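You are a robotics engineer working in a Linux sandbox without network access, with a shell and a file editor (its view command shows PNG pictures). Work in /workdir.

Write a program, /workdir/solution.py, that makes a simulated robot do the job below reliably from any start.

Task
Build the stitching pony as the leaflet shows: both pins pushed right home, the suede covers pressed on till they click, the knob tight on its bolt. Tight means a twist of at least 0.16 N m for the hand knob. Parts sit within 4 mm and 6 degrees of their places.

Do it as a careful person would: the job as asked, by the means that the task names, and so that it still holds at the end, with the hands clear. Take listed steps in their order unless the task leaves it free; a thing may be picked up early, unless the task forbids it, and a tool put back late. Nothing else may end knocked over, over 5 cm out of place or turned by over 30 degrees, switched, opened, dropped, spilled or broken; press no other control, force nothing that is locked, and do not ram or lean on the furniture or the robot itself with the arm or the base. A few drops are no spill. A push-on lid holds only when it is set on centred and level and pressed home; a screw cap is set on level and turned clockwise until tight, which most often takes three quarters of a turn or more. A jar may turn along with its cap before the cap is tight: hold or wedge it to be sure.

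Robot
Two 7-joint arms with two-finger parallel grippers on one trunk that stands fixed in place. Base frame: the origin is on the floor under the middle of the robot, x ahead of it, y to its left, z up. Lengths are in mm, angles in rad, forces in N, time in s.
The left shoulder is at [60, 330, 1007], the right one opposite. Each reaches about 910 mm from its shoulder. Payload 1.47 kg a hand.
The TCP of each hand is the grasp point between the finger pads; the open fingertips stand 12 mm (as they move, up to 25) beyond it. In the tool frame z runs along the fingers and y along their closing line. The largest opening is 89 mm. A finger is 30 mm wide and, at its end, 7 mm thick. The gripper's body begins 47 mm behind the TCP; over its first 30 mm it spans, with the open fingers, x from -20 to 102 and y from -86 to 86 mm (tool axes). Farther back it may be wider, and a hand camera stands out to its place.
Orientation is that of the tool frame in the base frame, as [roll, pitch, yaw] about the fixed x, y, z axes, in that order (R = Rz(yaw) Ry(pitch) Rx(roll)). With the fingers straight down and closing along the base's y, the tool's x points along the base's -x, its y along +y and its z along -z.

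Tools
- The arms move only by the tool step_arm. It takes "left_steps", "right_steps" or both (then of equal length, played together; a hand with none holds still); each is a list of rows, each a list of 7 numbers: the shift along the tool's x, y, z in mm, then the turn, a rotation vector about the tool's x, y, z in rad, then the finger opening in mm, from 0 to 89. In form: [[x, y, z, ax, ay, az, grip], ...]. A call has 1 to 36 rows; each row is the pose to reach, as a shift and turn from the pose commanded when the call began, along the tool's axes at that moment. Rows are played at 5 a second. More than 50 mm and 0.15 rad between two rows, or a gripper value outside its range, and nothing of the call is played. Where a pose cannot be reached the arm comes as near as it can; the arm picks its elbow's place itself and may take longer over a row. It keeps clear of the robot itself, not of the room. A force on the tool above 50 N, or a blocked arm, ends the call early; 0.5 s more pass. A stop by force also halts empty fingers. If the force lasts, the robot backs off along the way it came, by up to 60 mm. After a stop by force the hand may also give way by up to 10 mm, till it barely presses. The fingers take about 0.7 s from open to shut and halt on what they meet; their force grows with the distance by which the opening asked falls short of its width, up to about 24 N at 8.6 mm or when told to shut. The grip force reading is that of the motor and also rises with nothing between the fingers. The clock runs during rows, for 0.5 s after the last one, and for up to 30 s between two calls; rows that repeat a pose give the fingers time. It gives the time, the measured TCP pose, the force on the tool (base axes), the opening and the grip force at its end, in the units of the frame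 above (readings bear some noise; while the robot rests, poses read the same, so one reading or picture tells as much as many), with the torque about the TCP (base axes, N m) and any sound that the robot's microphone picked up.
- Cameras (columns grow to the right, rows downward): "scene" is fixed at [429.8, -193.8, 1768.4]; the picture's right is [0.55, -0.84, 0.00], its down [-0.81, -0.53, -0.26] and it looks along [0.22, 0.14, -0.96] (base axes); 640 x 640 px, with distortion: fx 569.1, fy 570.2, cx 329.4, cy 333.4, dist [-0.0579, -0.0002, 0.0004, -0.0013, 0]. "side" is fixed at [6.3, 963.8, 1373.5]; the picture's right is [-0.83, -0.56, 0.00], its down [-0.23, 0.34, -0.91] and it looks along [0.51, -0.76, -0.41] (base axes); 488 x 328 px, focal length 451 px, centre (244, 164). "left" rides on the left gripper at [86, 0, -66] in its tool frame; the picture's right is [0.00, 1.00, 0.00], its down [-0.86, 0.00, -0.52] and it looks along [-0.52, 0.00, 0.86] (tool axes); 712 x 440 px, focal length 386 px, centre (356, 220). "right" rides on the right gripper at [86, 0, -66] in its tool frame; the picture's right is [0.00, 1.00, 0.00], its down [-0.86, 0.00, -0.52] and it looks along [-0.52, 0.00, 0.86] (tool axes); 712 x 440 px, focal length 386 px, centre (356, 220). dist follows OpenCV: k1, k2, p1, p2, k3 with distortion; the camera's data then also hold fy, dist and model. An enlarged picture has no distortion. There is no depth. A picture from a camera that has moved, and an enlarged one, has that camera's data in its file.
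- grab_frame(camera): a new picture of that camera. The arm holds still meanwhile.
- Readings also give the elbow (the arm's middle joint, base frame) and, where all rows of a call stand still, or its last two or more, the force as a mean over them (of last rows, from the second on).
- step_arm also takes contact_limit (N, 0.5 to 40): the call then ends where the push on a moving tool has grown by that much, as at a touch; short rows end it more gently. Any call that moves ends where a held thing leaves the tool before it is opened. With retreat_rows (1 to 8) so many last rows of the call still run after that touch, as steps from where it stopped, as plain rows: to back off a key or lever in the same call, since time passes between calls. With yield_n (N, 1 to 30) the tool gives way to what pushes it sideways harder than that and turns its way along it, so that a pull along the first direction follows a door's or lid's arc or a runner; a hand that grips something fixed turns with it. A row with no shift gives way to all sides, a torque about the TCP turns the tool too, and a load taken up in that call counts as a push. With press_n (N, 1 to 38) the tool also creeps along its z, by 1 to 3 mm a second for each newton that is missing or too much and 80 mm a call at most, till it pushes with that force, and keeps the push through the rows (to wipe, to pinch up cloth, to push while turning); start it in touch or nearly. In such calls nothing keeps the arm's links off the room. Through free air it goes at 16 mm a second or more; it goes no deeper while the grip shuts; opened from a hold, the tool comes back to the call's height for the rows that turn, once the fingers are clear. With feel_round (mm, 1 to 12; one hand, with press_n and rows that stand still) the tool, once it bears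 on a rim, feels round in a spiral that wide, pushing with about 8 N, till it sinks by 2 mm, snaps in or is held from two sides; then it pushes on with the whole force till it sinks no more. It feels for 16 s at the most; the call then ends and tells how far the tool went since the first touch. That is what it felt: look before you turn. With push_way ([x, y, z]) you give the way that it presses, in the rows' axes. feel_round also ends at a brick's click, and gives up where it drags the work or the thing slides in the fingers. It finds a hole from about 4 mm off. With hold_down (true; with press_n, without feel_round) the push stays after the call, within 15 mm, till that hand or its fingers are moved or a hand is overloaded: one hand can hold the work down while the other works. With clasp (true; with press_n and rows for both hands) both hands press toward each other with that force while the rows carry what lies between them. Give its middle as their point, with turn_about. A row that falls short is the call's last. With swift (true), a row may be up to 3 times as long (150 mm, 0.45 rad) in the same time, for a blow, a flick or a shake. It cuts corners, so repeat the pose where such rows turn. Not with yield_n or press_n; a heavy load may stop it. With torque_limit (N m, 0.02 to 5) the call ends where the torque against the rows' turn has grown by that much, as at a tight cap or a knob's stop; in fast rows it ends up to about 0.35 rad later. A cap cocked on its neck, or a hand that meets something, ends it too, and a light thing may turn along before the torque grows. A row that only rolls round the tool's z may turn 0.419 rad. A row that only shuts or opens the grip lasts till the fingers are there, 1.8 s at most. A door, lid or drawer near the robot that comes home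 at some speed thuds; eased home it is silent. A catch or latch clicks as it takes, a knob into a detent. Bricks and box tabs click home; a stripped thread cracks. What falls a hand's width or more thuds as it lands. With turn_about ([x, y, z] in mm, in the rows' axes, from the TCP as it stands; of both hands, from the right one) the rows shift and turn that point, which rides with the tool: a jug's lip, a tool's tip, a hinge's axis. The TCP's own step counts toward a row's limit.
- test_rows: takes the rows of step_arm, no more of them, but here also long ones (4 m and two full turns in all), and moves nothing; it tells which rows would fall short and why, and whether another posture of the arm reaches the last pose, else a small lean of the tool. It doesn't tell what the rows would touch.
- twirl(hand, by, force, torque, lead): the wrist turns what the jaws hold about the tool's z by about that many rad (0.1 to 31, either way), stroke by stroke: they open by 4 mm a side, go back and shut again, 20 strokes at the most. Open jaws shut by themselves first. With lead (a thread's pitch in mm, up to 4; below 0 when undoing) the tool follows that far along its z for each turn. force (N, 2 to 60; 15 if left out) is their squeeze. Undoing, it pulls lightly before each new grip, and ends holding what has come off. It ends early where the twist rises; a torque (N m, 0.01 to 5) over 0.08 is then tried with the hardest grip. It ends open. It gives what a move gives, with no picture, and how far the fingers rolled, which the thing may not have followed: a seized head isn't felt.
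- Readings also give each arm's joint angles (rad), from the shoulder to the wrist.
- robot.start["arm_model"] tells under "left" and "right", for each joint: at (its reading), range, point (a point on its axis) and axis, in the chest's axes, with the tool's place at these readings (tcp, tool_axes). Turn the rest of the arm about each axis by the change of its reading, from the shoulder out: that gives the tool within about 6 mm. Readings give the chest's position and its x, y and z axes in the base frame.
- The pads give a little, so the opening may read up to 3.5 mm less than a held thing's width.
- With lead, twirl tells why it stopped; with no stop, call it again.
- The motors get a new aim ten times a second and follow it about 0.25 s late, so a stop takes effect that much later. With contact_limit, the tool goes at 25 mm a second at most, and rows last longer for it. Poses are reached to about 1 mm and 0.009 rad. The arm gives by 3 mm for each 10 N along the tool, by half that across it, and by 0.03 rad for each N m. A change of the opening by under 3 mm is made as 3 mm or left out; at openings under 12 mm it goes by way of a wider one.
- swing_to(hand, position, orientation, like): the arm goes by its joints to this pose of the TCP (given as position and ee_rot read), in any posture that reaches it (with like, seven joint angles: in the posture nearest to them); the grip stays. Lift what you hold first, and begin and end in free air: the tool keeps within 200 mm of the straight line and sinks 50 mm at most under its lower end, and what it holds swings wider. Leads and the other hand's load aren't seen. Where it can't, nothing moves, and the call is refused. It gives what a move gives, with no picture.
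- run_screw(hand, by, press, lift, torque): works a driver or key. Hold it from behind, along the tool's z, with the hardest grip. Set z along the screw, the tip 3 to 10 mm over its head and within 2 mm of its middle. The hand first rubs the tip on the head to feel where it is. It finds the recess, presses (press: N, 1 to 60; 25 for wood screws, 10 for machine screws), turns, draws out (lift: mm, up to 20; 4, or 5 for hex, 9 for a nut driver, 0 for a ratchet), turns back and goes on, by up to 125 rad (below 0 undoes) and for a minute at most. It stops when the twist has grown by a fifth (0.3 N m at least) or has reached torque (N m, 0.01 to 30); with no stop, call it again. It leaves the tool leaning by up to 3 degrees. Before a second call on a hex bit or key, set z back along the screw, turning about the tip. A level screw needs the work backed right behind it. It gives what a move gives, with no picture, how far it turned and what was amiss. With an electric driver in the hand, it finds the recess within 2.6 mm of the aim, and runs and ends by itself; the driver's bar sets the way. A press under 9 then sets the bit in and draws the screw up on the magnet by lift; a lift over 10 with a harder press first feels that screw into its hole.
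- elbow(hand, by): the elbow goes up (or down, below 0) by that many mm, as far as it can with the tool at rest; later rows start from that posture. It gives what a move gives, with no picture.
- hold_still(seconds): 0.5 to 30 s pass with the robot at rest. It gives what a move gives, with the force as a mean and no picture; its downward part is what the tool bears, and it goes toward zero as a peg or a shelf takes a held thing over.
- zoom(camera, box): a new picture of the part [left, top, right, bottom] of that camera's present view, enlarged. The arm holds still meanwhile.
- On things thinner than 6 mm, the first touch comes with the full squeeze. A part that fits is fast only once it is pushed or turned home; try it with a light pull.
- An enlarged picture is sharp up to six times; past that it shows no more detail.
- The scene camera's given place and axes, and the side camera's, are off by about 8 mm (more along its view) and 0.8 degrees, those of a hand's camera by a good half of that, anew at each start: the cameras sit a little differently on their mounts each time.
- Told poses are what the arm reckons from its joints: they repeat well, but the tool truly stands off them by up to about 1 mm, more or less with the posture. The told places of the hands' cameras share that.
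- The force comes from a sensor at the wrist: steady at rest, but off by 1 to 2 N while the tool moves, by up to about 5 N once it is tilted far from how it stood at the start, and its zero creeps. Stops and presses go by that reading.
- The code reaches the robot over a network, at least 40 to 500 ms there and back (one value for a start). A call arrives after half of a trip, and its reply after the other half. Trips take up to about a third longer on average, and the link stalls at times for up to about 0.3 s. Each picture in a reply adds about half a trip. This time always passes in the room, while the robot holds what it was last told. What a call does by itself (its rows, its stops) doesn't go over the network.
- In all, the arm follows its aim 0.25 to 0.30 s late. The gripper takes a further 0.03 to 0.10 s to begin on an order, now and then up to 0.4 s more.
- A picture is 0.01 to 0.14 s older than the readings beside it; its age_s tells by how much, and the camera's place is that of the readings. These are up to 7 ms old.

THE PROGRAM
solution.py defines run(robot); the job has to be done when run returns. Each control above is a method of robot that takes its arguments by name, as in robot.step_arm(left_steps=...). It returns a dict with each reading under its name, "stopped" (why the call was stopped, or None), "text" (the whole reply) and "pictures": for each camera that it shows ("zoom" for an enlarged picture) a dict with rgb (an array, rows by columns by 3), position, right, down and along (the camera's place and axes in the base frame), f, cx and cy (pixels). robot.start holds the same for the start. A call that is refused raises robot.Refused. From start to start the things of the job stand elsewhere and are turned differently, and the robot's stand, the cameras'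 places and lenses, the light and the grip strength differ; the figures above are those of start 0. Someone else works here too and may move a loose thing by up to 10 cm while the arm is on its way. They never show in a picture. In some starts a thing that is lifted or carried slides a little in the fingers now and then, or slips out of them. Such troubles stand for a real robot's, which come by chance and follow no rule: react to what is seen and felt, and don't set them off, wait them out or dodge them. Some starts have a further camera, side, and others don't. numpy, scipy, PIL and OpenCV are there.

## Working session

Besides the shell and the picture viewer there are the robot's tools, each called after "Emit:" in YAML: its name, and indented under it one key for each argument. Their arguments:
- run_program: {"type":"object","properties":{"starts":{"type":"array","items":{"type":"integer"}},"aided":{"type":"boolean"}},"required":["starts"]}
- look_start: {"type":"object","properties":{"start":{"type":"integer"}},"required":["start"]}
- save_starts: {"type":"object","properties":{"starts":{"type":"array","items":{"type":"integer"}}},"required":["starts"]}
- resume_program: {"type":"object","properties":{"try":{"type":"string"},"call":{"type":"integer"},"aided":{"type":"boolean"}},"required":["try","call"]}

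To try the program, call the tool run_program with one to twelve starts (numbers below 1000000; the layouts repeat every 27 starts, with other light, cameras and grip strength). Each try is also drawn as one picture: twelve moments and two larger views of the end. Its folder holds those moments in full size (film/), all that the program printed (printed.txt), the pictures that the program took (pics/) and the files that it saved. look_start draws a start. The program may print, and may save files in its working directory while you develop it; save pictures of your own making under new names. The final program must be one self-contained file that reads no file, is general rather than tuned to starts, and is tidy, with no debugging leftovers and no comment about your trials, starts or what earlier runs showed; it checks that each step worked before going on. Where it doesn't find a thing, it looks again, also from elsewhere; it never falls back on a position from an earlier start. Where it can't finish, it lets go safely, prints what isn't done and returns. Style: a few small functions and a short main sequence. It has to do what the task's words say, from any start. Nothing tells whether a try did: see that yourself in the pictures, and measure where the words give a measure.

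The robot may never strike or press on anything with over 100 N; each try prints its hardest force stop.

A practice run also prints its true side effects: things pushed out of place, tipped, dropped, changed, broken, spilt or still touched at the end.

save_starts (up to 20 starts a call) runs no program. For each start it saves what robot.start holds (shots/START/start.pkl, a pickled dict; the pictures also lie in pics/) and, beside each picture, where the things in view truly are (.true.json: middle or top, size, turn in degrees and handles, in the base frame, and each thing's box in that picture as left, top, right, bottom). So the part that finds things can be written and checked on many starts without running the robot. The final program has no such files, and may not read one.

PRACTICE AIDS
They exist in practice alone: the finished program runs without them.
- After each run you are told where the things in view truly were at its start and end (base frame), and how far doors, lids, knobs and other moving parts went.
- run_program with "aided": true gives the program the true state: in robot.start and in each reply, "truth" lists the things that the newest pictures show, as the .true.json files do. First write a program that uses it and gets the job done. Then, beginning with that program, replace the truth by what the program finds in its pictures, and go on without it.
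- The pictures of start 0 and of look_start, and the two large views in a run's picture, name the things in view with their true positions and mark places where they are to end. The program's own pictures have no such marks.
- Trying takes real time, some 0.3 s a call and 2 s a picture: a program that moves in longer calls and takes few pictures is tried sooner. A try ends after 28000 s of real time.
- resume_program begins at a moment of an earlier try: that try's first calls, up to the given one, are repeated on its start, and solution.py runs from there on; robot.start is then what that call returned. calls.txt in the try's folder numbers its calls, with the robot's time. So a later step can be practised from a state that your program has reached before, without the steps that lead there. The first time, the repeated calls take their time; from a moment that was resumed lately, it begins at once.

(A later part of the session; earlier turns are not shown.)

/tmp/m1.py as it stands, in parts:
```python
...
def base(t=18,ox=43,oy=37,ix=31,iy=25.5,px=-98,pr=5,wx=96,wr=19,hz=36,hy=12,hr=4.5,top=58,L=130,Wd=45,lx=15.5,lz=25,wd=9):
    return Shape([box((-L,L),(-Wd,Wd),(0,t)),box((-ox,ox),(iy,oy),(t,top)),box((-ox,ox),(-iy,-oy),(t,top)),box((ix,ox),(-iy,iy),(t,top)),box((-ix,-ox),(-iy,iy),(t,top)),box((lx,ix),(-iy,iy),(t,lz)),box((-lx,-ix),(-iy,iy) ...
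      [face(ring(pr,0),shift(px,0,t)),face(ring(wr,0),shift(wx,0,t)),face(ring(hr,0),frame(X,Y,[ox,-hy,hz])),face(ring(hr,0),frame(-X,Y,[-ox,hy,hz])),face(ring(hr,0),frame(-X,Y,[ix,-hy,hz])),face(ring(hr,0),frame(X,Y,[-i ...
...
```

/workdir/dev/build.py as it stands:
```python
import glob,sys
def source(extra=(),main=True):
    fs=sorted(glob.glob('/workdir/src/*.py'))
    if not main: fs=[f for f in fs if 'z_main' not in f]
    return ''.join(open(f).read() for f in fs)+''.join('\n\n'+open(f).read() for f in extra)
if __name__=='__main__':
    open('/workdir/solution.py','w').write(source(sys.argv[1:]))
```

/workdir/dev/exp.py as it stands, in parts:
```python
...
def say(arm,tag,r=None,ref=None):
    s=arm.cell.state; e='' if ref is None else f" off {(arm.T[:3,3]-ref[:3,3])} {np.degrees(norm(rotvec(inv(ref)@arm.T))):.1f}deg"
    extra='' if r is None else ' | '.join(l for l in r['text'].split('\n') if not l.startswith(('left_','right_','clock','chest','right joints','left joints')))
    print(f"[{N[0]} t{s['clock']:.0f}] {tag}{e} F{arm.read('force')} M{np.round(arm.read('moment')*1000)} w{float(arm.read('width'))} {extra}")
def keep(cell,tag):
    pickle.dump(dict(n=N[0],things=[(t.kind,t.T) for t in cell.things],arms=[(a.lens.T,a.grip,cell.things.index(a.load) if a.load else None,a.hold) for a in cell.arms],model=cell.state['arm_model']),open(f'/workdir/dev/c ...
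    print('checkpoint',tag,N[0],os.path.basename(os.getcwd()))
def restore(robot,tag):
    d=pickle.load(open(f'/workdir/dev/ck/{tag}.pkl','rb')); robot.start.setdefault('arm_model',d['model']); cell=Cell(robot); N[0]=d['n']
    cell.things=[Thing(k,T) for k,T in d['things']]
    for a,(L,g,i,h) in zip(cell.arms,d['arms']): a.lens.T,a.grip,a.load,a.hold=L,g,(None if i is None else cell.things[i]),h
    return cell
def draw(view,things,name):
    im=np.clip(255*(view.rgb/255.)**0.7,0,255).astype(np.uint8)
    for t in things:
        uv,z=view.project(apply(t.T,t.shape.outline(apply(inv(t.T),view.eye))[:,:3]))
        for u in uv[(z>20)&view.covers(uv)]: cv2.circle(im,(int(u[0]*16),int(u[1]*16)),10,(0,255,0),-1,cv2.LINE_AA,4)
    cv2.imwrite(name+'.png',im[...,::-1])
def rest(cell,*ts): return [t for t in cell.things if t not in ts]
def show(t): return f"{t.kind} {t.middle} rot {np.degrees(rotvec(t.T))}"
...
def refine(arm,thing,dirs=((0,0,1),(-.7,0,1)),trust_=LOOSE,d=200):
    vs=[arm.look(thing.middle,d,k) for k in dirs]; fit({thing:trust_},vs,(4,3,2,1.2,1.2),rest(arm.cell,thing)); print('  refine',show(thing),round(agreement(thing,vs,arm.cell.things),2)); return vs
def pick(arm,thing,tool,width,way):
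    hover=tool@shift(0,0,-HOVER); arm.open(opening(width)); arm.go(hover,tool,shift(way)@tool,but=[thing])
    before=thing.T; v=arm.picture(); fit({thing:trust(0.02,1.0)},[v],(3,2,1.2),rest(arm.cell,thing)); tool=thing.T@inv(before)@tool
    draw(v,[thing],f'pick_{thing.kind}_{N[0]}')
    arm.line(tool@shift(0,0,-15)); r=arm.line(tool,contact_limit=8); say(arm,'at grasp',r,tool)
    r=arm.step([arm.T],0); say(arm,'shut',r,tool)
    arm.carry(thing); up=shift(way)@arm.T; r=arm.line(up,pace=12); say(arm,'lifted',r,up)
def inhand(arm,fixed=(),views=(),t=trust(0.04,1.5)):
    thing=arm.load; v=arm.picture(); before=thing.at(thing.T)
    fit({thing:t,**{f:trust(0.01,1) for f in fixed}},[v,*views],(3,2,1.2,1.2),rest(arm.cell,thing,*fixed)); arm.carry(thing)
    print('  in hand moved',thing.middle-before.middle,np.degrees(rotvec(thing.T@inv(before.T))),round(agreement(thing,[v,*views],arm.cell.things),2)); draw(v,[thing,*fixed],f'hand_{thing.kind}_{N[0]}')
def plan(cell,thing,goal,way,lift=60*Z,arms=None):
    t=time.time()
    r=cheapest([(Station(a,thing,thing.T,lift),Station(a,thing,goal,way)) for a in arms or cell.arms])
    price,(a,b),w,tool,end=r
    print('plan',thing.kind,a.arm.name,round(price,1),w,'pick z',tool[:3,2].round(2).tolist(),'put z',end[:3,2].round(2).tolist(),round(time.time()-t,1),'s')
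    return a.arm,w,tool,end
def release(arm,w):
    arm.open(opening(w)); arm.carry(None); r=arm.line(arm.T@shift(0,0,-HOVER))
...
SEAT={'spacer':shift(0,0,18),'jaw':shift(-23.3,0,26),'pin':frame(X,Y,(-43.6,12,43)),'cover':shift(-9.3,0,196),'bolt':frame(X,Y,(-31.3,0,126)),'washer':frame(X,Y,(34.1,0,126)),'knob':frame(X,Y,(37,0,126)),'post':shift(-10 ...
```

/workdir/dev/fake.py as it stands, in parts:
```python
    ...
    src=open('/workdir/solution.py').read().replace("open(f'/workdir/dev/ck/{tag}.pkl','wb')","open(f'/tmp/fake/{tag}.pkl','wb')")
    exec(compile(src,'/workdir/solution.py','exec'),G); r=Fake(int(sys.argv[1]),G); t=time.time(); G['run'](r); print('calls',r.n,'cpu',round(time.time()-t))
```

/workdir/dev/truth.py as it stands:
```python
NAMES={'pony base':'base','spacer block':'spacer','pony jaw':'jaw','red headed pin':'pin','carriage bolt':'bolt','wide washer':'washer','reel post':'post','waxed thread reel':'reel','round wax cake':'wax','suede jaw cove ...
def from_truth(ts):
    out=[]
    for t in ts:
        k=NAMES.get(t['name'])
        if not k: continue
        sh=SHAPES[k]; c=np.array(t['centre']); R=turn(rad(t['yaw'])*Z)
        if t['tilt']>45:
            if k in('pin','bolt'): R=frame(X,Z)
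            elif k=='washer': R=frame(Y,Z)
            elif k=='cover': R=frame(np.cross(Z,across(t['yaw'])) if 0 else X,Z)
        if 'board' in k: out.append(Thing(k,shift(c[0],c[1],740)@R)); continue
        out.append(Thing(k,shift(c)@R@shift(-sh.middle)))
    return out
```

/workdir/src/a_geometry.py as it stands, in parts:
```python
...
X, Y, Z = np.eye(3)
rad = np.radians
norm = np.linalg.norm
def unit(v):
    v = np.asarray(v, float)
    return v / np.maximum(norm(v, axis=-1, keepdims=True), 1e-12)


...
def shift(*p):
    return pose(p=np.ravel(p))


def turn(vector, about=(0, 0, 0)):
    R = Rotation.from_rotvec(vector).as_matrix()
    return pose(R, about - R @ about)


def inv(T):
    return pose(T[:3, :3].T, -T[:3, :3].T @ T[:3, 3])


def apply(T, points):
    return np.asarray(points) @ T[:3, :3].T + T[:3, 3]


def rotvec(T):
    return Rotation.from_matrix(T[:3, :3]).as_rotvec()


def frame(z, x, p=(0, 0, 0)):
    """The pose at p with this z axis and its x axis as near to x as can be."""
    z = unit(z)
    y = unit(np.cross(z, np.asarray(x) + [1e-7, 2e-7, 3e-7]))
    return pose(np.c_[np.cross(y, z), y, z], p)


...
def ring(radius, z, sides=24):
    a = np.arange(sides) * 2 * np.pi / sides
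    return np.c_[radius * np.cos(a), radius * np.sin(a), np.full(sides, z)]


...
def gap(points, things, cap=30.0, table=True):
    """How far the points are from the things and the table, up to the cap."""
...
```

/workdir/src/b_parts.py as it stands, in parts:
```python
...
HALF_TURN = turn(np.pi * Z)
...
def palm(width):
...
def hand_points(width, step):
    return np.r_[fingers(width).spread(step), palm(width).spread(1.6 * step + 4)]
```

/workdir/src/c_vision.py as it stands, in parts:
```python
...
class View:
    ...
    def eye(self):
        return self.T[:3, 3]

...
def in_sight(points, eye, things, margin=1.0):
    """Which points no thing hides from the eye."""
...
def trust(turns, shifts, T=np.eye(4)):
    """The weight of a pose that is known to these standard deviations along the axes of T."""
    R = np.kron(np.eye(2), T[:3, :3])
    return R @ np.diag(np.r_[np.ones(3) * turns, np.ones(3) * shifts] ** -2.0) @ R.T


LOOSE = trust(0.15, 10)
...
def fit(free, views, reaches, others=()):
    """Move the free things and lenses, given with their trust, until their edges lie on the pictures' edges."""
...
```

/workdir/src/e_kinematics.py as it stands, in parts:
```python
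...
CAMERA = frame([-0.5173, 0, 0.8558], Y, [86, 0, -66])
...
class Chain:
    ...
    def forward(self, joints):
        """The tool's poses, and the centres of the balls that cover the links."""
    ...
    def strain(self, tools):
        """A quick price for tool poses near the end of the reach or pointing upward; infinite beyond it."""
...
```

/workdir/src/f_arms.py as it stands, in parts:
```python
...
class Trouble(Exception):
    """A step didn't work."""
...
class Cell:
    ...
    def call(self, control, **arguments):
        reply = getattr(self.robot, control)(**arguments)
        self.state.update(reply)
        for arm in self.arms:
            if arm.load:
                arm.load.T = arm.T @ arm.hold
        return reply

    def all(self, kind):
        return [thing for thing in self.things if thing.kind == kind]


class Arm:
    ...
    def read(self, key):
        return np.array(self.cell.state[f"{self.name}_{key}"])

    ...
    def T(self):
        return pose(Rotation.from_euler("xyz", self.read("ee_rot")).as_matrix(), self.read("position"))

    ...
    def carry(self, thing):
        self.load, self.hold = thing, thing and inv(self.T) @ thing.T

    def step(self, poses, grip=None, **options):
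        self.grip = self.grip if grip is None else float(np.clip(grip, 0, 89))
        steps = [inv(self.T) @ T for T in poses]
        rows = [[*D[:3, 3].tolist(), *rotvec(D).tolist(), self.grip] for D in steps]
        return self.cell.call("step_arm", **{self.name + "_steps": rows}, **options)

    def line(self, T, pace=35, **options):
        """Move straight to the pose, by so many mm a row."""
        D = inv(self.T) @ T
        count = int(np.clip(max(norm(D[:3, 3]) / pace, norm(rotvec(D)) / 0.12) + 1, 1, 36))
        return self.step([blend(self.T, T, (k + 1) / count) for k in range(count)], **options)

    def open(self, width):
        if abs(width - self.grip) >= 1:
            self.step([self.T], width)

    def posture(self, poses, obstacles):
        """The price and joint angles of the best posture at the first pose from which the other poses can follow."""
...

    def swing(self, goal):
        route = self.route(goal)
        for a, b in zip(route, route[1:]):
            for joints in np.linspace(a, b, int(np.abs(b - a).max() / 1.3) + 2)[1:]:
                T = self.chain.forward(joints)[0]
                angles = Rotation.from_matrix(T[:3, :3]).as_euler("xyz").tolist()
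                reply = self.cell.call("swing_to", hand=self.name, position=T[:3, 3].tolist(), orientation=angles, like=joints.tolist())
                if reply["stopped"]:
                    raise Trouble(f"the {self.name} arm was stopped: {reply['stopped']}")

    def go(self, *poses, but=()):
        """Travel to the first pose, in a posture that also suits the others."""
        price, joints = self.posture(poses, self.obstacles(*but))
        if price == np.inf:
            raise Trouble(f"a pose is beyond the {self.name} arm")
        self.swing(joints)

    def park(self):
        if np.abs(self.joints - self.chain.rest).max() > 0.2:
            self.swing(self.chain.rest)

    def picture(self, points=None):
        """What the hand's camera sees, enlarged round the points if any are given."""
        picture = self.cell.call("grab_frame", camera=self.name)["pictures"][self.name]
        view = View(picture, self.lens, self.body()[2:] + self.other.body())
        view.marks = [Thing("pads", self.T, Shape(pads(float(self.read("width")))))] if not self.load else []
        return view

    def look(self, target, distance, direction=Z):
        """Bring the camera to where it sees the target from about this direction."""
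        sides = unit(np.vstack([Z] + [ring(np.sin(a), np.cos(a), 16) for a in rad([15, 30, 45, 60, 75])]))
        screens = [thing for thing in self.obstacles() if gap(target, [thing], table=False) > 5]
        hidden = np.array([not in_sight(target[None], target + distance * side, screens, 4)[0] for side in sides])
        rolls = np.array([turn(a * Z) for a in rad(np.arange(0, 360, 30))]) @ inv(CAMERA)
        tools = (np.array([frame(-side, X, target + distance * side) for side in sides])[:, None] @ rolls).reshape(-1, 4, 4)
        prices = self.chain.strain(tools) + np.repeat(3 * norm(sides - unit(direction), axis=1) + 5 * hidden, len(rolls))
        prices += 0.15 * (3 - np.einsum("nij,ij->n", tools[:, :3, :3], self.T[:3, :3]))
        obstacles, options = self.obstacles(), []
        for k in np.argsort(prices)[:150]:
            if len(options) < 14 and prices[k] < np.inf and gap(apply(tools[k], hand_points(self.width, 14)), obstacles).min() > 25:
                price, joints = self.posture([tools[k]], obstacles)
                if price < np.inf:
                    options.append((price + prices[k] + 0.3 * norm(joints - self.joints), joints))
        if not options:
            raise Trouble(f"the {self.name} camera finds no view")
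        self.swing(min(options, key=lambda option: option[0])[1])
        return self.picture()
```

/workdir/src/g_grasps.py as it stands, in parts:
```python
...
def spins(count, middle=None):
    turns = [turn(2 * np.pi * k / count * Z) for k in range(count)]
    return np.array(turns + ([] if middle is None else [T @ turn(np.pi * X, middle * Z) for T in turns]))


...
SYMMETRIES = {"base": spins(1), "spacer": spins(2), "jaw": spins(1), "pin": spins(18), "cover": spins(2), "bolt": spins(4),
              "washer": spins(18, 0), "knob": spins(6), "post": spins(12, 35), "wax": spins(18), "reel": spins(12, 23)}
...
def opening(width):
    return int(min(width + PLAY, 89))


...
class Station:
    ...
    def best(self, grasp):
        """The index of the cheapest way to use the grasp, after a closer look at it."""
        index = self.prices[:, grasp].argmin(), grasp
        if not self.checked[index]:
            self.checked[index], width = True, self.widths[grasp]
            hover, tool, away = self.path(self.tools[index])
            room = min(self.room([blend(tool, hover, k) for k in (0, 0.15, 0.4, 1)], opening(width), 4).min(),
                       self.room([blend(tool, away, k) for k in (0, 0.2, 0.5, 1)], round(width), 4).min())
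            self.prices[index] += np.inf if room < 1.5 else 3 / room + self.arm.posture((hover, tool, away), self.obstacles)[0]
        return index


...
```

View /tmp/a.png

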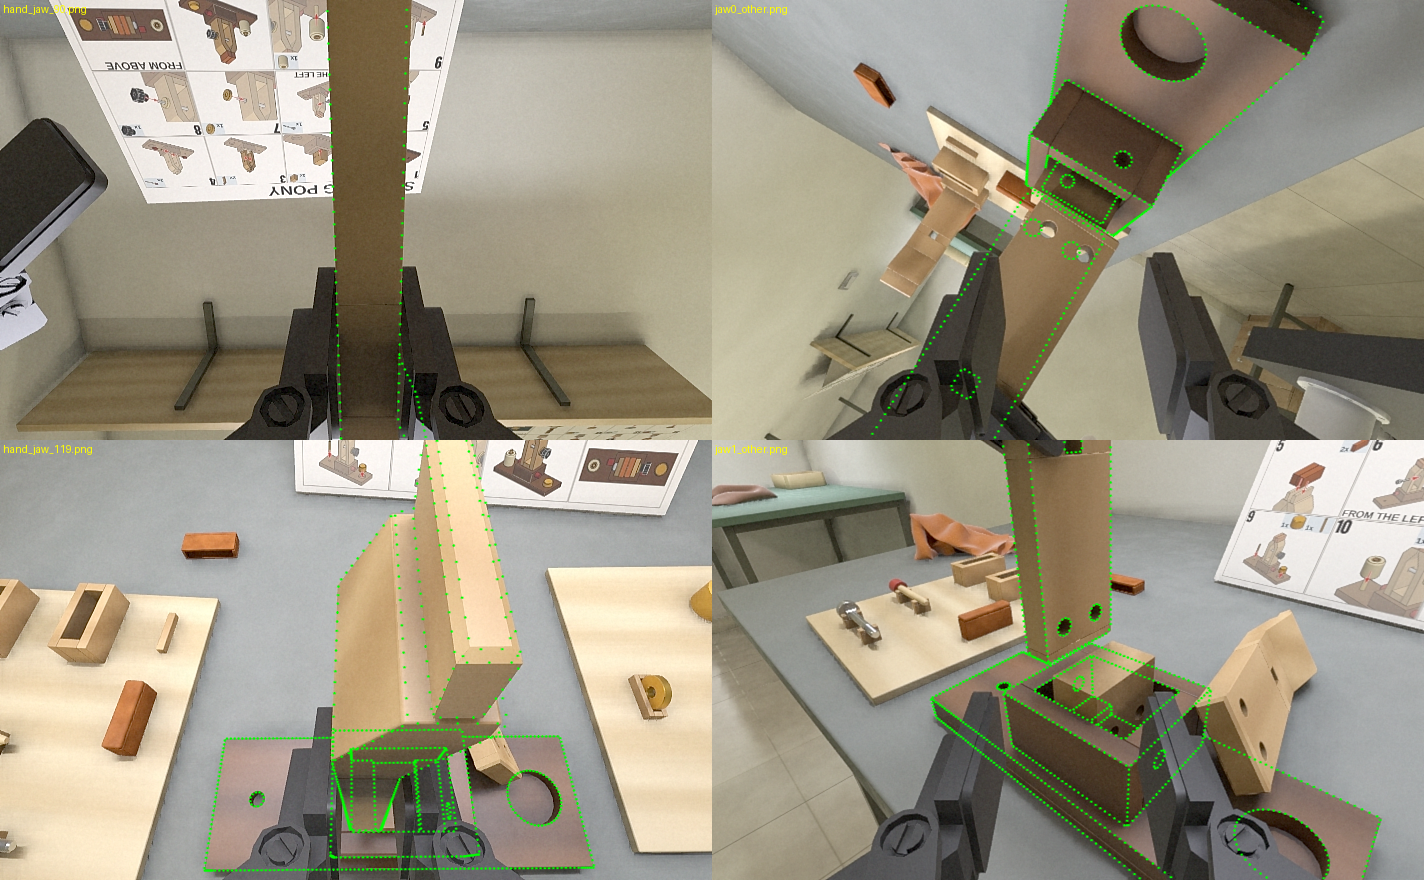

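```bash
cd /workdir; python3 - <<'EOF'
p='/workdir/src/f_arms.py'; s=open(p).read()
s=s.replace("for a in rad(np.arange(0, 360, 30))]) @ inv(CAMERA)","for a in rad(np.arange(0, 360, 30))]) @ turn(-0.15 * X) @ inv(CAMERA)")
s=s.replace("""        prices += 0.15 * (3""","""        prices += np.maximum(-tools[:, 2, 0], 0) + 0.15 * (3""")
open(p,'w').write(s)
p='/workdir/dev/exp.py'; s=open(p).read()
s=s.replace("t=trust(0.04,1.5)","t=trust(0.08,3)").replace("[v,*views],(3,2,1.2,1.2)","[v,*views],(10,7,5,3,2,1.2,1.2)")
s+='''
def nearest(goal,thing,end,arm): return min((goal@S for S in SYMMETRIES[thing.kind]),key=lambda T:norm(rotvec(inv(T)@end@arm.hold)))
def rel(base,t,goal): 
    g=min((goal@S for S in SYMMETRIES[t.kind]),key=lambda T:norm(rotvec(inv(T)@t.T))); return f"seat err {(t.T[:3,3]-g[:3,3])@base.T[:3,:3]} {np.degrees(rotvec(t.T@inv(g))@base.T[:3,:3])}"
'''
open(p,'w').write(s)
EOF
cat > /tmp/e2.py <<'EOF'
def run(robot):
    cell=restore(robot,'spacer'); base=cell.all('base')[0]; sp=cell.all('spacer')[0]; cell.right.park()
    for k,(jaw,S) in enumerate(zip(cell.all('jaw')[::-1],(HALF_TURN,np.eye(4)))):
        arm=cell.left
        refine(arm,jaw,dirs=((-.7,-.5,1),(-.7,.7,1)),d=280); goal=base.T@S@SEAT['jaw']
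        arm,w,tool,end=plan(cell,jaw,goal,55*Z,arms=[arm]); pick(arm,jaw,tool,w,60*Z)
        arm.go(shift(0,0,55)@end,end,but=[base,sp]); v=arm.other.look(apply(goal,(0,0,70)),220,(-.5,-1,.6)); inhand(arm,[base],[v]); draw(v,[jaw,base],f'jaw{k}_other')
        end=goal@inv(arm.hold); r=arm.line(shift(0,0,52)@end); say(arm,'above',r,end)
        r=arm.line(shift(0,0,-3)@end,pace=4,contact_limit=8); say(arm,'in',r,end)
        assert norm(arm.T[:3,3]-end[:3,3])<3
        release(arm,w); v=arm.other.picture(); fit({jaw:LOOSE},[v,arm.picture()],(3,2,1.2,1.2),rest(cell,jaw)); print(rel(base,jaw,goal)); arm.other.park(); keep(cell,f'jaw{k}')
    for k,(pin,S) in enumerate(zip(cell.all('pin'),(np.eye(4),HALF_TURN))):
        arm=cell.arms[k]
        refine(arm,pin); goal=base.T@S@SEAT['pin']; way=-85*goal[:3,2]
        arm,w,tool,end=plan(cell,pin,goal,way,arms=[arm]); pick(arm,pin,tool,w,60*Z); goal=nearest(goal,pin,end,arm)
        arm.go(shift(way)@end,end,but=[base]); v=arm.other.look(apply(goal,(0,0,-30)),200,np.array([-1,0,.6])-0.3*goal[:3,2]); inhand(arm,[base],[v]); draw(v,[pin,base],f'pin{k}_other')
        end=goal@inv(arm.hold); r=arm.line(shift(-78*goal[:3,2])@end); say(arm,'before',r,end)
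        for d in (60,40,20,10,5,2,-1):
            r=arm.line(shift(-d*goal[:3,2])@end,pace=4,contact_limit=6); say(arm,f'in {d}',r,end)
            if r['stopped']: break
        v=arm.other.picture(); inhand(arm,[base],[v]); draw(v,[pin,base],f'pin{k}_in');print(rel(base,pin,goal),show(base)); keep(cell,f'pinheld{k}')
        release(arm,w); arm.park(); arm.other.park(); keep(cell,f'pin{k}')
EOF
python3 dev/build.py dev/exp.py /tmp/e2.py; python3 - <<'EOF'
s=open('/workdir/dev/fake.py').read()
open('/workdir/dev/fake.py','w').write(s.replace("    exec(compile(src","    src=src.replace('assert ','_=')\n    exec(compile(src"))
EOF
python3 dev/fake.py 17 2>&1 | cut -c1-170 | tail -4
```

```text
                                             ~~~~~~~~~~~~~~^^^^^^^^^^^^^^^^^^^^^^^^^^^^^^^^^^^^^^^^^^^^^^^^^^^^^^^^^^^^^^
  File "/workdir/solution.py", line 738, in look
    raise Trouble(f"the {self.name} camera finds no view")
Trouble: the right camera finds no view
```

Emit:
resume_program:
  try: "009_start17"
  call: 69

```text
start 17: the program crashed; ended at 216 s after 76 calls; force stops 0; side effects: sp pin0 is still touched; picture: runs/011_start17/film.png
truly, at the start (base frame, mm): pony base middle [715.0, -50.0, 769.0], turned -90.0 degrees; spacer block middle [812.0, -106.0, 768.0], turned -56.0 degrees; pony jaw middle [750.0, 296.0, 844.0], turned -94.0 degrees; red headed pin middle [640.0, 290.0, 765.0], turned 174.0 degrees; pony jaw middle [695.0, 243.0, 844.0], turned 125.0 degrees; red headed pin middle [590.0, -383.0, 765.0], turned 178.0 degrees; carriage bolt middle [567.0, 256.0, 765.0], turned 54.0 degrees; wide washer middle [670.0, -265.0, 763.0], turned -180.0 degrees; reel post middle [670.0, -420.0, 784.0], turned 90.0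 degrees; waxed thread reel middle [745.0, -428.0, 772.0], turned -49.0 degrees; round wax cake middle [762.0, -361.0, 762.0], turned 178.0 degrees; suede jaw cover middle [852.0, 129.0, 747.0], turned -179.0 degrees; suede jaw cover middle [654.0, 155.0, 761.0], turned -94.0 degrees; hand knob middle [667.0, -365.0, 762.0], turned 173.0 degrees; jaw board middle [661.0, 240.0, 758.0], turned -94.0 degrees
truly, at the end (base frame, mm): pony base middle [591.0, -51.0, 769.0], turned -90.0 degrees; spacer block middle [591.0, -51.0, 786.0], turned -90.0 degrees; pony jaw middle [592.0, -34.0, 861.0], turned -90.0 degrees; red headed pin middle [727.0, 3.0, 1009.0], turned 143.0 degrees; pony jaw middle [591.0, -67.0, 861.0], turned 90.0 degrees; red headed pin middle [590.0, -383.0, 765.0], turned 178.0 degrees; carriage bolt middle [567.0, 256.0, 765.0], turned 152.0 degrees; wide washer middle [670.0, -265.0, 763.0], turned -180.0 degrees; reel post middle [670.0, -420.0, 784.0], turned 90.0 degrees; waxed thread reel middle [745.0, -428.0, 772.0], turned -49.0 degrees; round wax cake middle [762.0, -361.0, 762.0], turned 178.0 degrees; suede jaw cover middle [852.0, 129.0, 747.0], turned -179.0 degrees; suede jaw cover middle [654.0, 155.0, 761.0], turned -94.0 degrees; hand knob middle [667.0, -365.0, 762.0], turned 173.0 degrees; jaw board middle [661.0, 239.0, 758.0], turned -95.0 degrees; stitching pony leaflet middle [1012.0, -174.0, 873.0], turned -96.0 degrees
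bove off [ 0.2 -0.  52.3] 0.1deg F[ 1.6 -0.5 -0.7] M[10. 80. 60.] w16.1 
[93 t141] in off [ 0.1 -0.2  0.1] 0.4deg F[-0.7  1.2  5.4] M[140. 170.  80.] w16.1 
seat err [-0.1  0.4  0.6] [ 0.1 -0.   0. ]
checkpoint jaw0 100 011_start17
  refine jaw [750.6 296.6 844. ] rot [  0.1  -0.6 -94.4] 0.79
plan jaw left 2.2 16 pick z [0.87, -0.07, -0.49] put z [0.87, 0.0, -0.5] 0.9 s
[111 t167] at grasp off [ 0.3 -0.1  0.7] 0.3deg F[ 1.1 -0.5  0.3] M[ 50. 130.  50.] w29.0 
[112 t168] shut off [0.1 0.3 0.5] 0.5deg F[1.1 0.1 0.4] M[170. 120. 130.] w16.8 
[113 t170] lifted off [ 0.1 -0.2  0.2] 0.3deg F[ 1.1 -0.6 -0.8] M[ 60. 140.  60.] w16.8 
  in hand moved [-0.3 -0.2  0.5] [-0.1 -0.  -0.5] 0.86
[120 t179] above off [-0.3 -0.4 52.3] 0.2deg F[ 1.3 -0.5 -0.8] M[ 40. 150.  60.] w16.8 
[121 t183] in off [-0.4 -0.7 -0.1] 0.3deg F[-0.8 -0.1  4.7] M[100. 110.  80.] w16.8 
seat err [0.2 0.4 0.3] [ 0.3  0.3 -0.2]
checkpoint jaw1 127 011_start17
  refine pin [639.5 289.5 766.1] rot [ 65.9 -71.4  66. ] 0.83
plan pin left 2.8 18 pick z [-0.34, 0.03, -0.94] put z [0.77, -0.0, -0.64] 1.7 s
[141 t210] at grasp off [ 0.   0.1 -1. ] 0.5deg F[ 0.   0.3 -0.1] M[-40.  10.  10.] w31.8 
[142 t212] shut off [-0.1 -0.2 -0.8] 0.5deg F[0.  0.3 0. ] M[-40.  10.   0.] w17.5 
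[143 t213] lifted off [0.3 0.2 0.4] 0.5deg F[-0.1  0.2 -0.2] M[-30.  10.   0.] w17.5 
Traceback (most recent call last):
  File "solution.py", line 922, in run
    arm.go(shift(way)@end,end,but=[base]); v=arm.other.look(apply(goal,(0,0,-30)),200,np.array([-1,0,.6])-0.3*goal[:3,2]); inhand(arm,[base],[v]); draw(v,[pin,base],f'pin{k}_other')
    ~~~~~~^^^^^^^^^^^^^^^^^^^^^^^^^^^^^^^
  File "solution.py", line 709, in go
    self.swing(joints)
    ~~~~~~~~~~^^^^^^^^
  File "solution.py", line 700, in swing
    reply = self.cell.call("swing_to", hand=self.name, position=T[:3, 3].tolist(), orientation=angles, like=joints.tolist())
  File "solution.py", line 846, in call
    r=_call(self,c,**k)
  File "solution.py", line 577, in call
    reply = getattr(self.robot, control)(**arguments)
Refused: it found no way there; nothing moved
```

```bash
cd /workdir; python3 - <<'EOF'
p='/workdir/src/f_arms.py'; s=open(p).read()
i=s.index('    def swing(self, goal):'); j=s.index('    def go(self')
s=s[:i]+'''    def swing(self, goal):
        route = self.route(goal)
        stops = [np.linspace(a, b, int(np.abs(b - a).max() / 1.3) + 2) for a, b in zip(route, route[1:])]
        for a, b in (pair for leg in stops for pair in zip(leg, leg[1:])):
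            tools = self.chain.forward(np.linspace(a, b, 36))[0]
            angles = Rotation.from_matrix(tools[-1, :3, :3]).as_euler("xyz").tolist()
            try:
                reply = self.cell.call("swing_to", hand=self.name, position=tools[-1, :3, 3].tolist(), orientation=angles, like=b.tolist())
            except self.cell.robot.Refused:
                print("REFUSED", tools[0, :3, 3], tools[-1, :3, 3], a, b)
                reply = self.step(tools)
            if reply["stopped"]:
                raise Trouble(f"the {self.name} arm was stopped: {reply['stopped']}")

'''+s[j:]
i=s.index('    def look(self')
s=s[:i]+'''    def look(self, target, distance, direction=Z):
        """Bring the camera to where it sees the target from about this distance and direction."""
        obstacles, options = self.obstacles(), []
        screens = [thing for thing in obstacles if gap(target, [thing], table=False) > 5]
        sides = np.vstack([Z] + [ring(np.sin(a), np.cos(a), 16) for a in rad([15, 30, 45, 60, 75])])
        eyes = np.vstack([target + k * distance * sides for k in (1, 1.25, 1.6)])
        prices = 3 * norm(unit(eyes - target) - unit(direction), axis=1) + 2 * norm(eyes - target, axis=1) / distance
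        prices += [5 * (not in_sight(target[None], eye, screens, 4)[0]) for eye in eyes]
        rolls = spins(12) @ turn(-0.15 * X) @ inv(CAMERA)
        tools = (np.array([frame(target - eye, X, eye) for eye in eyes])[:, None] @ rolls).reshape(-1, 4, 4)
        prices = np.repeat(prices, len(rolls)) + self.chain.strain(tools) + np.maximum(-tools[:, 2, 0], 0)
        prices += 0.15 * (3 - np.einsum("nij,ij->n", tools[:, :3, :3], self.T[:3, :3]))
        prices[gap(carry(tools, hand_points(self.width, 24)), obstacles).min(1) < 28] = np.inf
        for k in np.argsort(prices)[:300]:
            if len(options) < 14 and prices[k] < np.inf:
                price, joints = self.posture([tools[k]], obstacles)
                if price < np.inf:
                    options.append((price + prices[k] + 0.3 * norm(joints - self.joints), joints))
        if not options:
            raise Trouble(f"the {self.name} camera finds no view")
        self.swing(min(options, key=lambda option: option[0])[1])
        return self.picture()
'''
open(p,'w').write(s)
s=open('/tmp/e2.py').read()
i=s.index("    for k,(jaw,S)"); j=s.index("    for k,(pin,S)")
open('/tmp/e3.py','w').write(s[:i].replace("'spacer');","'jaw1');",1)+s[j:])
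EOF
python3 dev/build.py dev/exp.py /tmp/e3.py; python3 dev/fake.py 17 2>&1 | cut -c1-170 | tail -4; sed -n '57,59p;126,128p' runs/011_start17/calls.txt
```

```text
seat err [-1.  0. -0.] [-0.  0. -0.] base [592.4 -50.1 769.3] rot [  0.2   0.1 -90.2]
checkpoint pinheld1 195 fake
checkpoint pin1 202 fake
calls 75 cpu 5
57 84.5 s step_arm
58 86.4 s swing_to
59 88.1 s swing_to
126 187.6 s swing_to
127 189.8 s swing_to
128 191.3 s swing_to
```

Emit:
resume_program:
  try: "011_start17"
  call: 127

```text
start 17: the program crashed; ended at 225 s after 20 calls; force stops 1, the hardest at 50 N; side effects: sp jaw1 on the floor; sp pin0 is still touched; picture: runs/012_start17/film.png
truly, at the start (base frame, mm): pony base middle [715.0, -50.0, 769.0], turned -90.0 degrees; spacer block middle [812.0, -106.0, 768.0], turned -56.0 degrees; pony jaw middle [750.0, 296.0, 844.0], turned -94.0 degrees; red headed pin middle [640.0, 290.0, 765.0], turned 174.0 degrees; pony jaw middle [695.0, 243.0, 844.0], turned 125.0 degrees; red headed pin middle [590.0, -383.0, 765.0], turned 178.0 degrees; carriage bolt middle [567.0, 256.0, 765.0], turned 54.0 degrees; wide washer middle [670.0, -265.0, 763.0], turned -180.0 degrees; reel post middle [670.0, -420.0, 784.0], turned 90.0 degrees; waxed thread reel middle [745.0, -428.0, 772.0], turned -49.0 degrees; round wax cake middle [762.0, -361.0, 762.0], turned 178.0 degrees; suede jaw cover middle [852.0, 129.0, 747.0], turned -179.0 degrees; suede jaw cover middle [654.0, 155.0, 761.0], turned -94.0 degrees; hand knob middle [667.0, -365.0, 762.0], turned 173.0 degrees; jaw board middle [661.0, 240.0, 758.0], turned -94.0 degrees
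truly, at the end (base frame, mm): pony base middle [592.0, -51.0, 769.0], turned -90.0 degrees; spacer block middle [592.0, -51.0, 786.0], turned -90.0 degrees; pony jaw middle [592.0, -35.0, 861.0], turned -90.0 degrees; red headed pin middle [582.0, 95.0, 766.0], turned 180.0 degrees; pony jaw middle [232.0, -154.0, 15.0], turned -161.0 degrees; red headed pin middle [590.0, -383.0, 765.0], turned 178.0 degrees; carriage bolt middle [568.0, 256.0, 765.0], turned -155.0 degrees; wide washer middle [670.0, -265.0, 763.0], turned -180.0 degrees; reel post middle [670.0, -420.0, 784.0], turned 90.0 degrees; waxed thread reel middle [745.0, -428.0, 772.0], turned -49.0 degrees; round wax cake middle [762.0, -361.0, 762.0], turned 178.0 degrees; suede jaw cover middle [852.0, 129.0, 747.0], turned -179.0 degrees; suede jaw cover middle [655.0, 155.0, 761.0], turned -94.0 degrees; hand knob middle [667.0, -365.0, 762.0], turned 173.0 degrees; jaw board middle [662.0, 239.0, 758.0], turned -94.0 degrees
  refine pin [640.  289.6 765.9] rot [ 65.9 -71.4  66.1] 0.84
plan pin left 2.8 18 pick z [-0.34, 0.03, -0.94] put z [0.77, -0.0, -0.64] 1.7 s
[141 t209] at grasp off [-0.  -0.5 -0.2] 0.4deg F[-0.1  0.2  0. ] M[-30. -20.  10.] w31.5 
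[142 t210] shut off [-0.2 -0.5 -0.1] 0.4deg F[-0.3  0.3  0. ] M[-30.  30. -20.] w17.5 
[143 t212] lifted off [0.1 0.5 1. ] 0.2deg F[-0.2  0.3 -0.4] M[-30.   0.   0.] w17.5 
REFUSED [ 731.6   40.7 1007.1] [ 502.7   98.4 1014. ] [0.2 0.5 0.2 1.6 1.1 0.4 0.8] [ 0.3  0.1  0.6  2.1  1.9 -0.7  0.2]
Traceback (most recent call last):
  File "solution.py", line 920, in run
    arm.go(shift(way)@end,end,but=[base]); v=arm.other.look(apply(goal,(0,0,-30)),200,np.array([-1,0,.6])-0.3*goal[:3,2]); inhand(arm,[base],[v]); draw(v,[pin,base],f'pin{k}_other')
    ~~~~~~^^^^^^^^^^^^^^^^^^^^^^^^^^^^^^^
  File "solution.py", line 713, in go
    self.swing(joints)
    ~~~~~~~~~~^^^^^^^^
  File "solution.py", line 706, in swing
    raise Trouble(f"the {self.name} arm was stopped: {reply['stopped']}")
<run_path>.Trouble: the left arm was stopped: stopped (left hand): the force on the tool passed its limit at 50 N (the readings are from after the stop); the commanded pose is now the measured one
```

View /workdir/runs/012_start17/film.png

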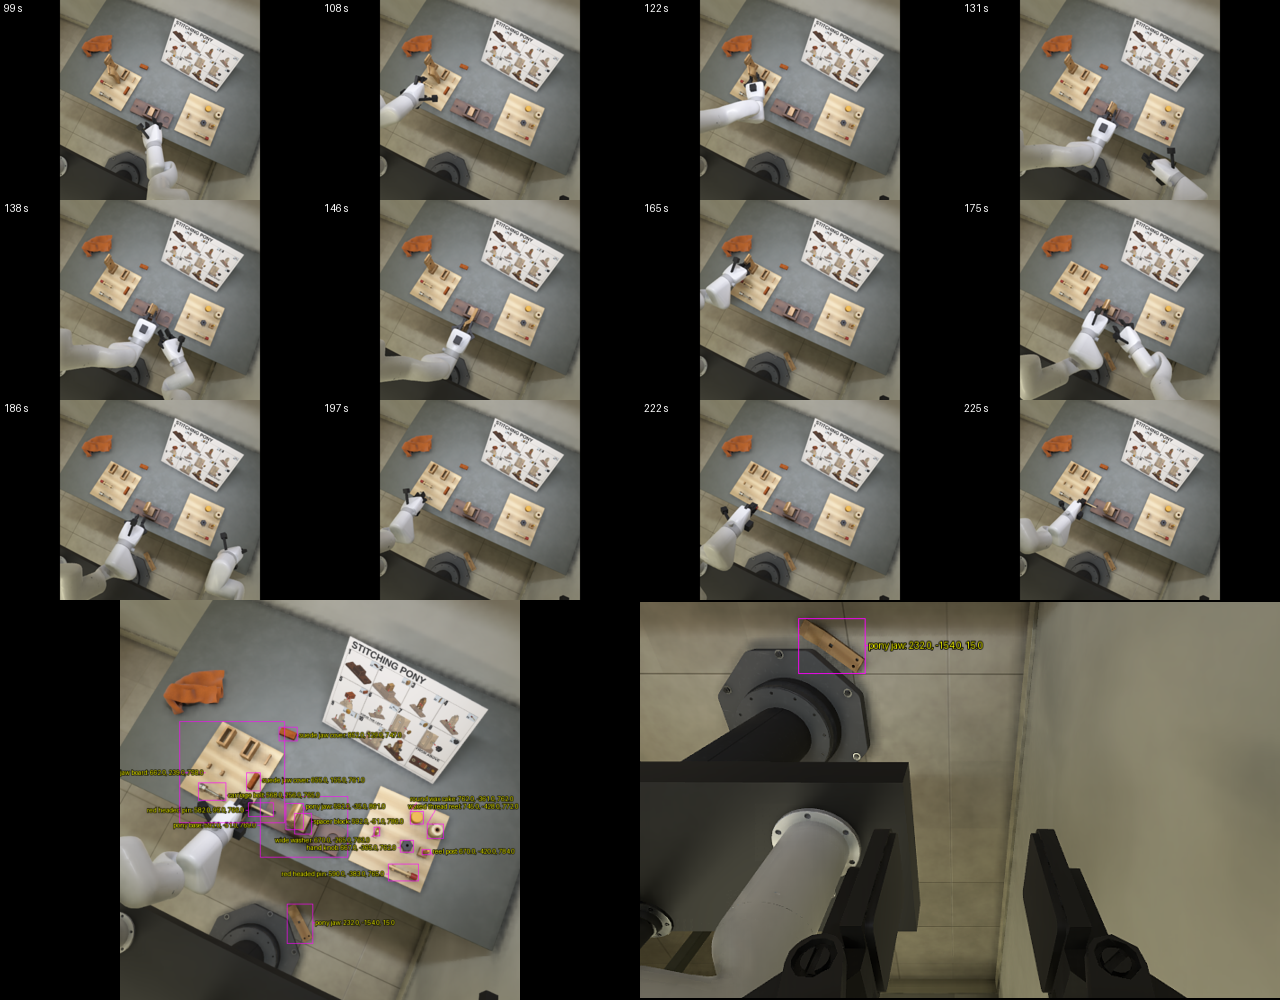

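```bash
cd /workdir; tail -8 runs/012_start17/calls.txt; ls runs/012_start17/film
```

```text
139 205.4 s grab_frame
140 207.3 s step_arm
141 208.6 s step_arm
142 209.9 s step_arm
143 211.8 s step_arm
144 214.0 s swing_to
145 222.2 s step_arm
146 225.1 s swing_to
00_99s.png
01_108s.png
02_122s.png
03_131s.png
04_138s.png
05_146s.png
06_165s.png
07_175s.png
08_186s.png
09_197s.png
10_222s.png
11_225s.png
```

```bash
cd /workdir
python3 - <<'EOF'
p='/workdir/src/f_arms.py'; s=open(p).read()
i=s.index('    def swing(self, goal):'); j=s.index('    def go(self')
s=s[:i]+'''    def follow(self, route):
        """Lead the tool along the way that these postures give it."""
        rows = [self.T]
        for a, b in zip(route, route[1:]):
            tools = self.chain.forward(np.linspace(a, b, 200))[0]
            turns = np.arccos(np.clip((np.einsum("nij,nij->n", tools[1:, :3, :3], tools[:-1, :3, :3]) - 1) / 2, -1, 1))
            lengths = np.maximum(norm(np.diff(tools[:, :3, 3], axis=0), axis=1) / 44, turns / 0.125)
            lengths = np.cumsum(np.maximum(lengths, np.abs(b - a).max() / 199 / 0.18))
            rows += list(tools[np.searchsorted(lengths, np.linspace(0, lengths[-1], int(lengths[-1]) + 2))])
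        for k in range(1, len(rows), 36):
            if stopped := self.step(rows[k:k + 36])["stopped"]:
                raise Trouble(f"the {self.name} arm was stopped: {stopped}")
        print("follow", self.name, len(route) - 1, len(rows), "dq", self.joints - route[-1], "q", route[-1], "off", round(norm(self.T[:3, 3] - rows[-1][:3, 3]), 1))

    def swing(self, goal):
        self.follow(self.route(goal))

'''+s[j:]
open(p,'w').write(s)
p='/workdir/src/g_grasps.py'; s=open(p).read()
s=s.replace("""            self.prices[index] += np.inf if room < 1.5 else 3 / room +""","""            wide = gap(carry([hover, tool, away], palm(opening(width)).skin), self.obstacles).min()
            self.prices[index] += np.inf if room < 1.5 or wide < 5 else 3 / room + 15 / wide +""")
open(p,'w').write(s)
EOF
python3 dev/build.py dev/exp.py /tmp/e2.py; python3 dev/fake.py 17 2>&1 | cut -c1-170 | tail -4
```

```text
follow right 2 25 dq [ 0.6 -0.2 -0.4 -0.  -0.3  0.1  0.3] q [-0.4 -0.6 -0.3  2.2 -0.1  1.5 -0.6] off 0.0
follow left 2 32 dq [-1.6  2.   2.7 -0.1 -0.8  0.7  0.9] q [-0.4 -0.6 -0.3  2.2 -0.1  1.5 -0.6] off 0.0
checkpoint pin1 173 fake
calls 104 cpu 15
```

Emit:
resume_program:
  try: "009_start17"
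  call: 69

```text
start 17: the program crashed; ended at 146 s after 18 calls; force stops 0; side effects: sp jaw1 is still touched; picture: runs/013_start17/film.png
truly, at the start (base frame, mm): pony base middle [715.0, -50.0, 769.0], turned -90.0 degrees; spacer block middle [812.0, -106.0, 768.0], turned -56.0 degrees; pony jaw middle [750.0, 296.0, 844.0], turned -94.0 degrees; red headed pin middle [640.0, 290.0, 765.0], turned 174.0 degrees; pony jaw middle [695.0, 243.0, 844.0], turned 125.0 degrees; red headed pin middle [590.0, -383.0, 765.0], turned 178.0 degrees; carriage bolt middle [567.0, 256.0, 765.0], turned 54.0 degrees; wide washer middle [670.0, -265.0, 763.0], turned -180.0 degrees; reel post middle [670.0, -420.0, 784.0], turned 90.0 degrees; waxed thread reel middle [745.0, -428.0, 772.0], turned -49.0 degrees; round wax cake middle [762.0, -361.0, 762.0], turned 178.0 degrees; suede jaw cover middle [852.0, 129.0, 747.0], turned -179.0 degrees; suede jaw cover middle [654.0, 155.0, 761.0], turned -94.0 degrees; hand knob middle [667.0, -365.0, 762.0], turned 173.0 degrees; jaw board middle [661.0, 240.0, 758.0], turned -94.0 degrees
truly, at the end (base frame, mm): pony base middle [592.0, -51.0, 769.0], turned -90.0 degrees; spacer block middle [592.0, -51.0, 786.0], turned -90.0 degrees; pony jaw middle [750.0, 296.0, 844.0], turned -94.0 degrees; red headed pin middle [640.0, 290.0, 765.0], turned 174.0 degrees; pony jaw middle [592.0, -67.0, 891.0], turned 90.0 degrees; red headed pin middle [590.0, -383.0, 765.0], turned 178.0 degrees; carriage bolt middle [567.0, 256.0, 765.0], turned 56.0 degrees; wide washer middle [670.0, -265.0, 763.0], turned -180.0 degrees; reel post middle [670.0, -420.0, 784.0], turned 90.0 degrees; waxed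 thread reel middle [745.0, -428.0, 772.0], turned -49.0 degrees; round wax cake middle [762.0, -361.0, 762.0], turned 178.0 degrees; suede jaw cover middle [852.0, 129.0, 747.0], turned -179.0 degrees; suede jaw cover middle [654.0, 155.0, 761.0], turned -94.0 degrees; hand knob middle [667.0, -365.0, 762.0], turned 173.0 degrees; pony parts board middle [685.0, -340.0, 754.0], turned -90.0 degrees; jaw board middle [661.0, 240.0, 758.0], turned -94.0 degrees
follow right 1 18 dq [ 0.1 -0.  -0.1  0.  -0.1 -0.   0.1] q [-0.4 -0.6 -0.3  2.2 -0.1  1.5 -0.6] off 3.0
follow left 1 15 dq [-0.2 -0.   0.2  0.   0.  -0.  -0. ] q [ 0.2 -0.1  0.1  2.3 -0.8  0.4 -0.4] off 0.4
follow left 1 25 dq [ 0.  0. -0.  0. -0. -0. -0.] q [-0.1 -0.2  0.2  2.5  0.5  0.2  1. ] off 1.6
  refine jaw [695.6 243.5 844.9] rot [ -0.6  -0.2 124.8] 0.89
plan jaw left 2.9 16 pick z [0.72, 0.49, -0.49] put z [0.87, 0.0, -0.5] 3.5 s
follow left 1 35 dq [-0.9 -0.2  1.  -0.  -0.3  0.4  0.1] q [ 1.3  0.5 -0.9  2.1 -1.2  0.5 -0.9] off 0.8
[79 t130] at grasp off [ 0.2  0.2 -0.4] 0.3deg F[ 1.2 -0.3 -0.5] M[ 70.  30. 120.] w28.3 
[80 t131] shut off [ 0.1  0.2 -0.7] 0.3deg F[ 1.  -0.2 -0.6] M[ 80.  30. 110.] w16.4 
[81 t133] lifted off [-0.2  0.2  0.5] 0.1deg F[ 1.1 -0.2 -2.1] M[100. -10. 100.] w16.4 
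follow left 2 13 dq [ 0.4 -0.1 -0.5 -0.   0.1 -0.2  0. ] q [ 0.1  0.5  0.8  1.9 -1.8  1.  -1.1] off 1.7
follow right 2 20 dq [ 0.8  0.  -0.8 -0.   0.  -0.  -0.1] q [-0.3 -0.1  0.5  2.7  2.3  0.8 -1.5] off 0.6
  in hand moved [-1.7  1.4 -0.3] [0.8 0.1 1. ] 0.85
[86 t143] above off [ 0.5 -0.1 52. ] 0.3deg F[ 1.  -0.3 -0.6] M[ 30. 150.  40.] w16.4 
[87 t146] in off [ 0.7  0.6 30.1] 0.3deg F[ 1.1 -0.3 -0.7] M[ 30. 150.  50.] w16.4 stopped in row 9 (left hand): the force on the tool changed by as much as was asked; the commanded pose now lies on the row's line, as far along as the tool got
Traceback (most recent call last):
  File "solution.py", line 927, in run
    assert norm(arm.T[:3,3]-end[:3,3])<3
           ^^^^^^^^^^^^^^^^^^^^^^^^^^^^^
AssertionError
```

```bash
cd /workdir; grep follow runs/013*/printed.txt | cut -c8-
```

```text
right 1 18 dq [ 0.1 -0.  -0.1  0.  -0.1 -0.   0.1] q [-0.4 -0.6 -0.3  2.2 -0.1  1.5 -0.6] off 3.0
left 1 15 dq [-0.2 -0.   0.2  0.   0.  -0.  -0. ] q [ 0.2 -0.1  0.1  2.3 -0.8  0.4 -0.4] off 0.4
left 1 25 dq [ 0.  0. -0.  0. -0. -0. -0.] q [-0.1 -0.2  0.2  2.5  0.5  0.2  1. ] off 1.6
left 1 35 dq [-0.9 -0.2  1.  -0.  -0.3  0.4  0.1] q [ 1.3  0.5 -0.9  2.1 -1.2  0.5 -0.9] off 0.8
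left 2 13 dq [ 0.4 -0.1 -0.5 -0.   0.1 -0.2  0. ] q [ 0.1  0.5  0.8  1.9 -1.8  1.  -1.1] off 1.7
right 2 20 dq [ 0.8  0.  -0.8 -0.   0.  -0.  -0.1] q [-0.3 -0.1  0.5  2.7  2.3  0.8 -1.5] off 0.6
```

```bash
cd /workdir; cat > /tmp/e4.py <<'EOF'
def run(robot):
    cell=restore(robot,'spacer'); base=cell.all('base')[0]; sp=cell.all('spacer')[0]; cell.right.park()
    jaw=cell.all('jaw')[1]; S=HALF_TURN; arm=cell.left
    refine(arm,jaw,dirs=((-.7,-.5,1),(-.7,.7,1)),d=280); goal=base.T@S@SEAT['jaw']
    arm,w,tool,end=plan(cell,jaw,goal,55*Z,arms=[arm]); pick(arm,jaw,tool,w,60*Z)
    arm.go(shift(0,0,55)@end,end,but=[base,sp]); v=arm.other.look(apply(goal,(0,0,70)),220,(-.5,-1,.6)); inhand(arm,[base],[v]); keep(cell,'jawheld')
    for mode,off in [(m,o) for m in 'BC' for o in((0,0),(1.5,0),(0,-1.5),(2.2,-2.2))]+[('A',(1,1)),('A',(-1,-1))]:
        goal=base.T@S@SEAT['jaw']; end=goal@inv(arm.hold); arm.line(shift(*off,52)@end); arm.line(shift(*off,38)@end)
        way=(-Z@arm.T[:3,:3]).tolist(); t=cell.state['clock']
        if mode=='A': r=arm.line(shift(*off,-3)@end,pace=4,contact_limit=16)
        if mode=='B': r=arm.step([arm.T]*18,press_n=10,yield_n=2,push_way=way)
        if mode=='C': r=arm.step([arm.T]*5,press_n=12,feel_round=4,push_way=way)
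        say(arm,f'{mode}{off} {cell.state["clock"]-t:.1f}s',r,end)
        arm.line(shift(0,0,end[2,3]+55-arm.T[2,3])@arm.T); b=base.middle; inhand(arm,[base],[arm.other.picture()]); print('  base moved',base.middle-b); sp.T=base.T@SEAT['spacer']
EOF
python3 dev/build.py dev/exp.py /tmp/e4.py; sed -i 's/^        print("follow"/        0 and print("follow"/' src/f_arms.py; python3 dev/build.py dev/exp.py /tmp/e4.py; python3 dev/fake.py 17 2>&1 | cut -c1-170 | tail -2
```

```text
  base moved [0. 0. 0.]
calls 77 cpu 7
```

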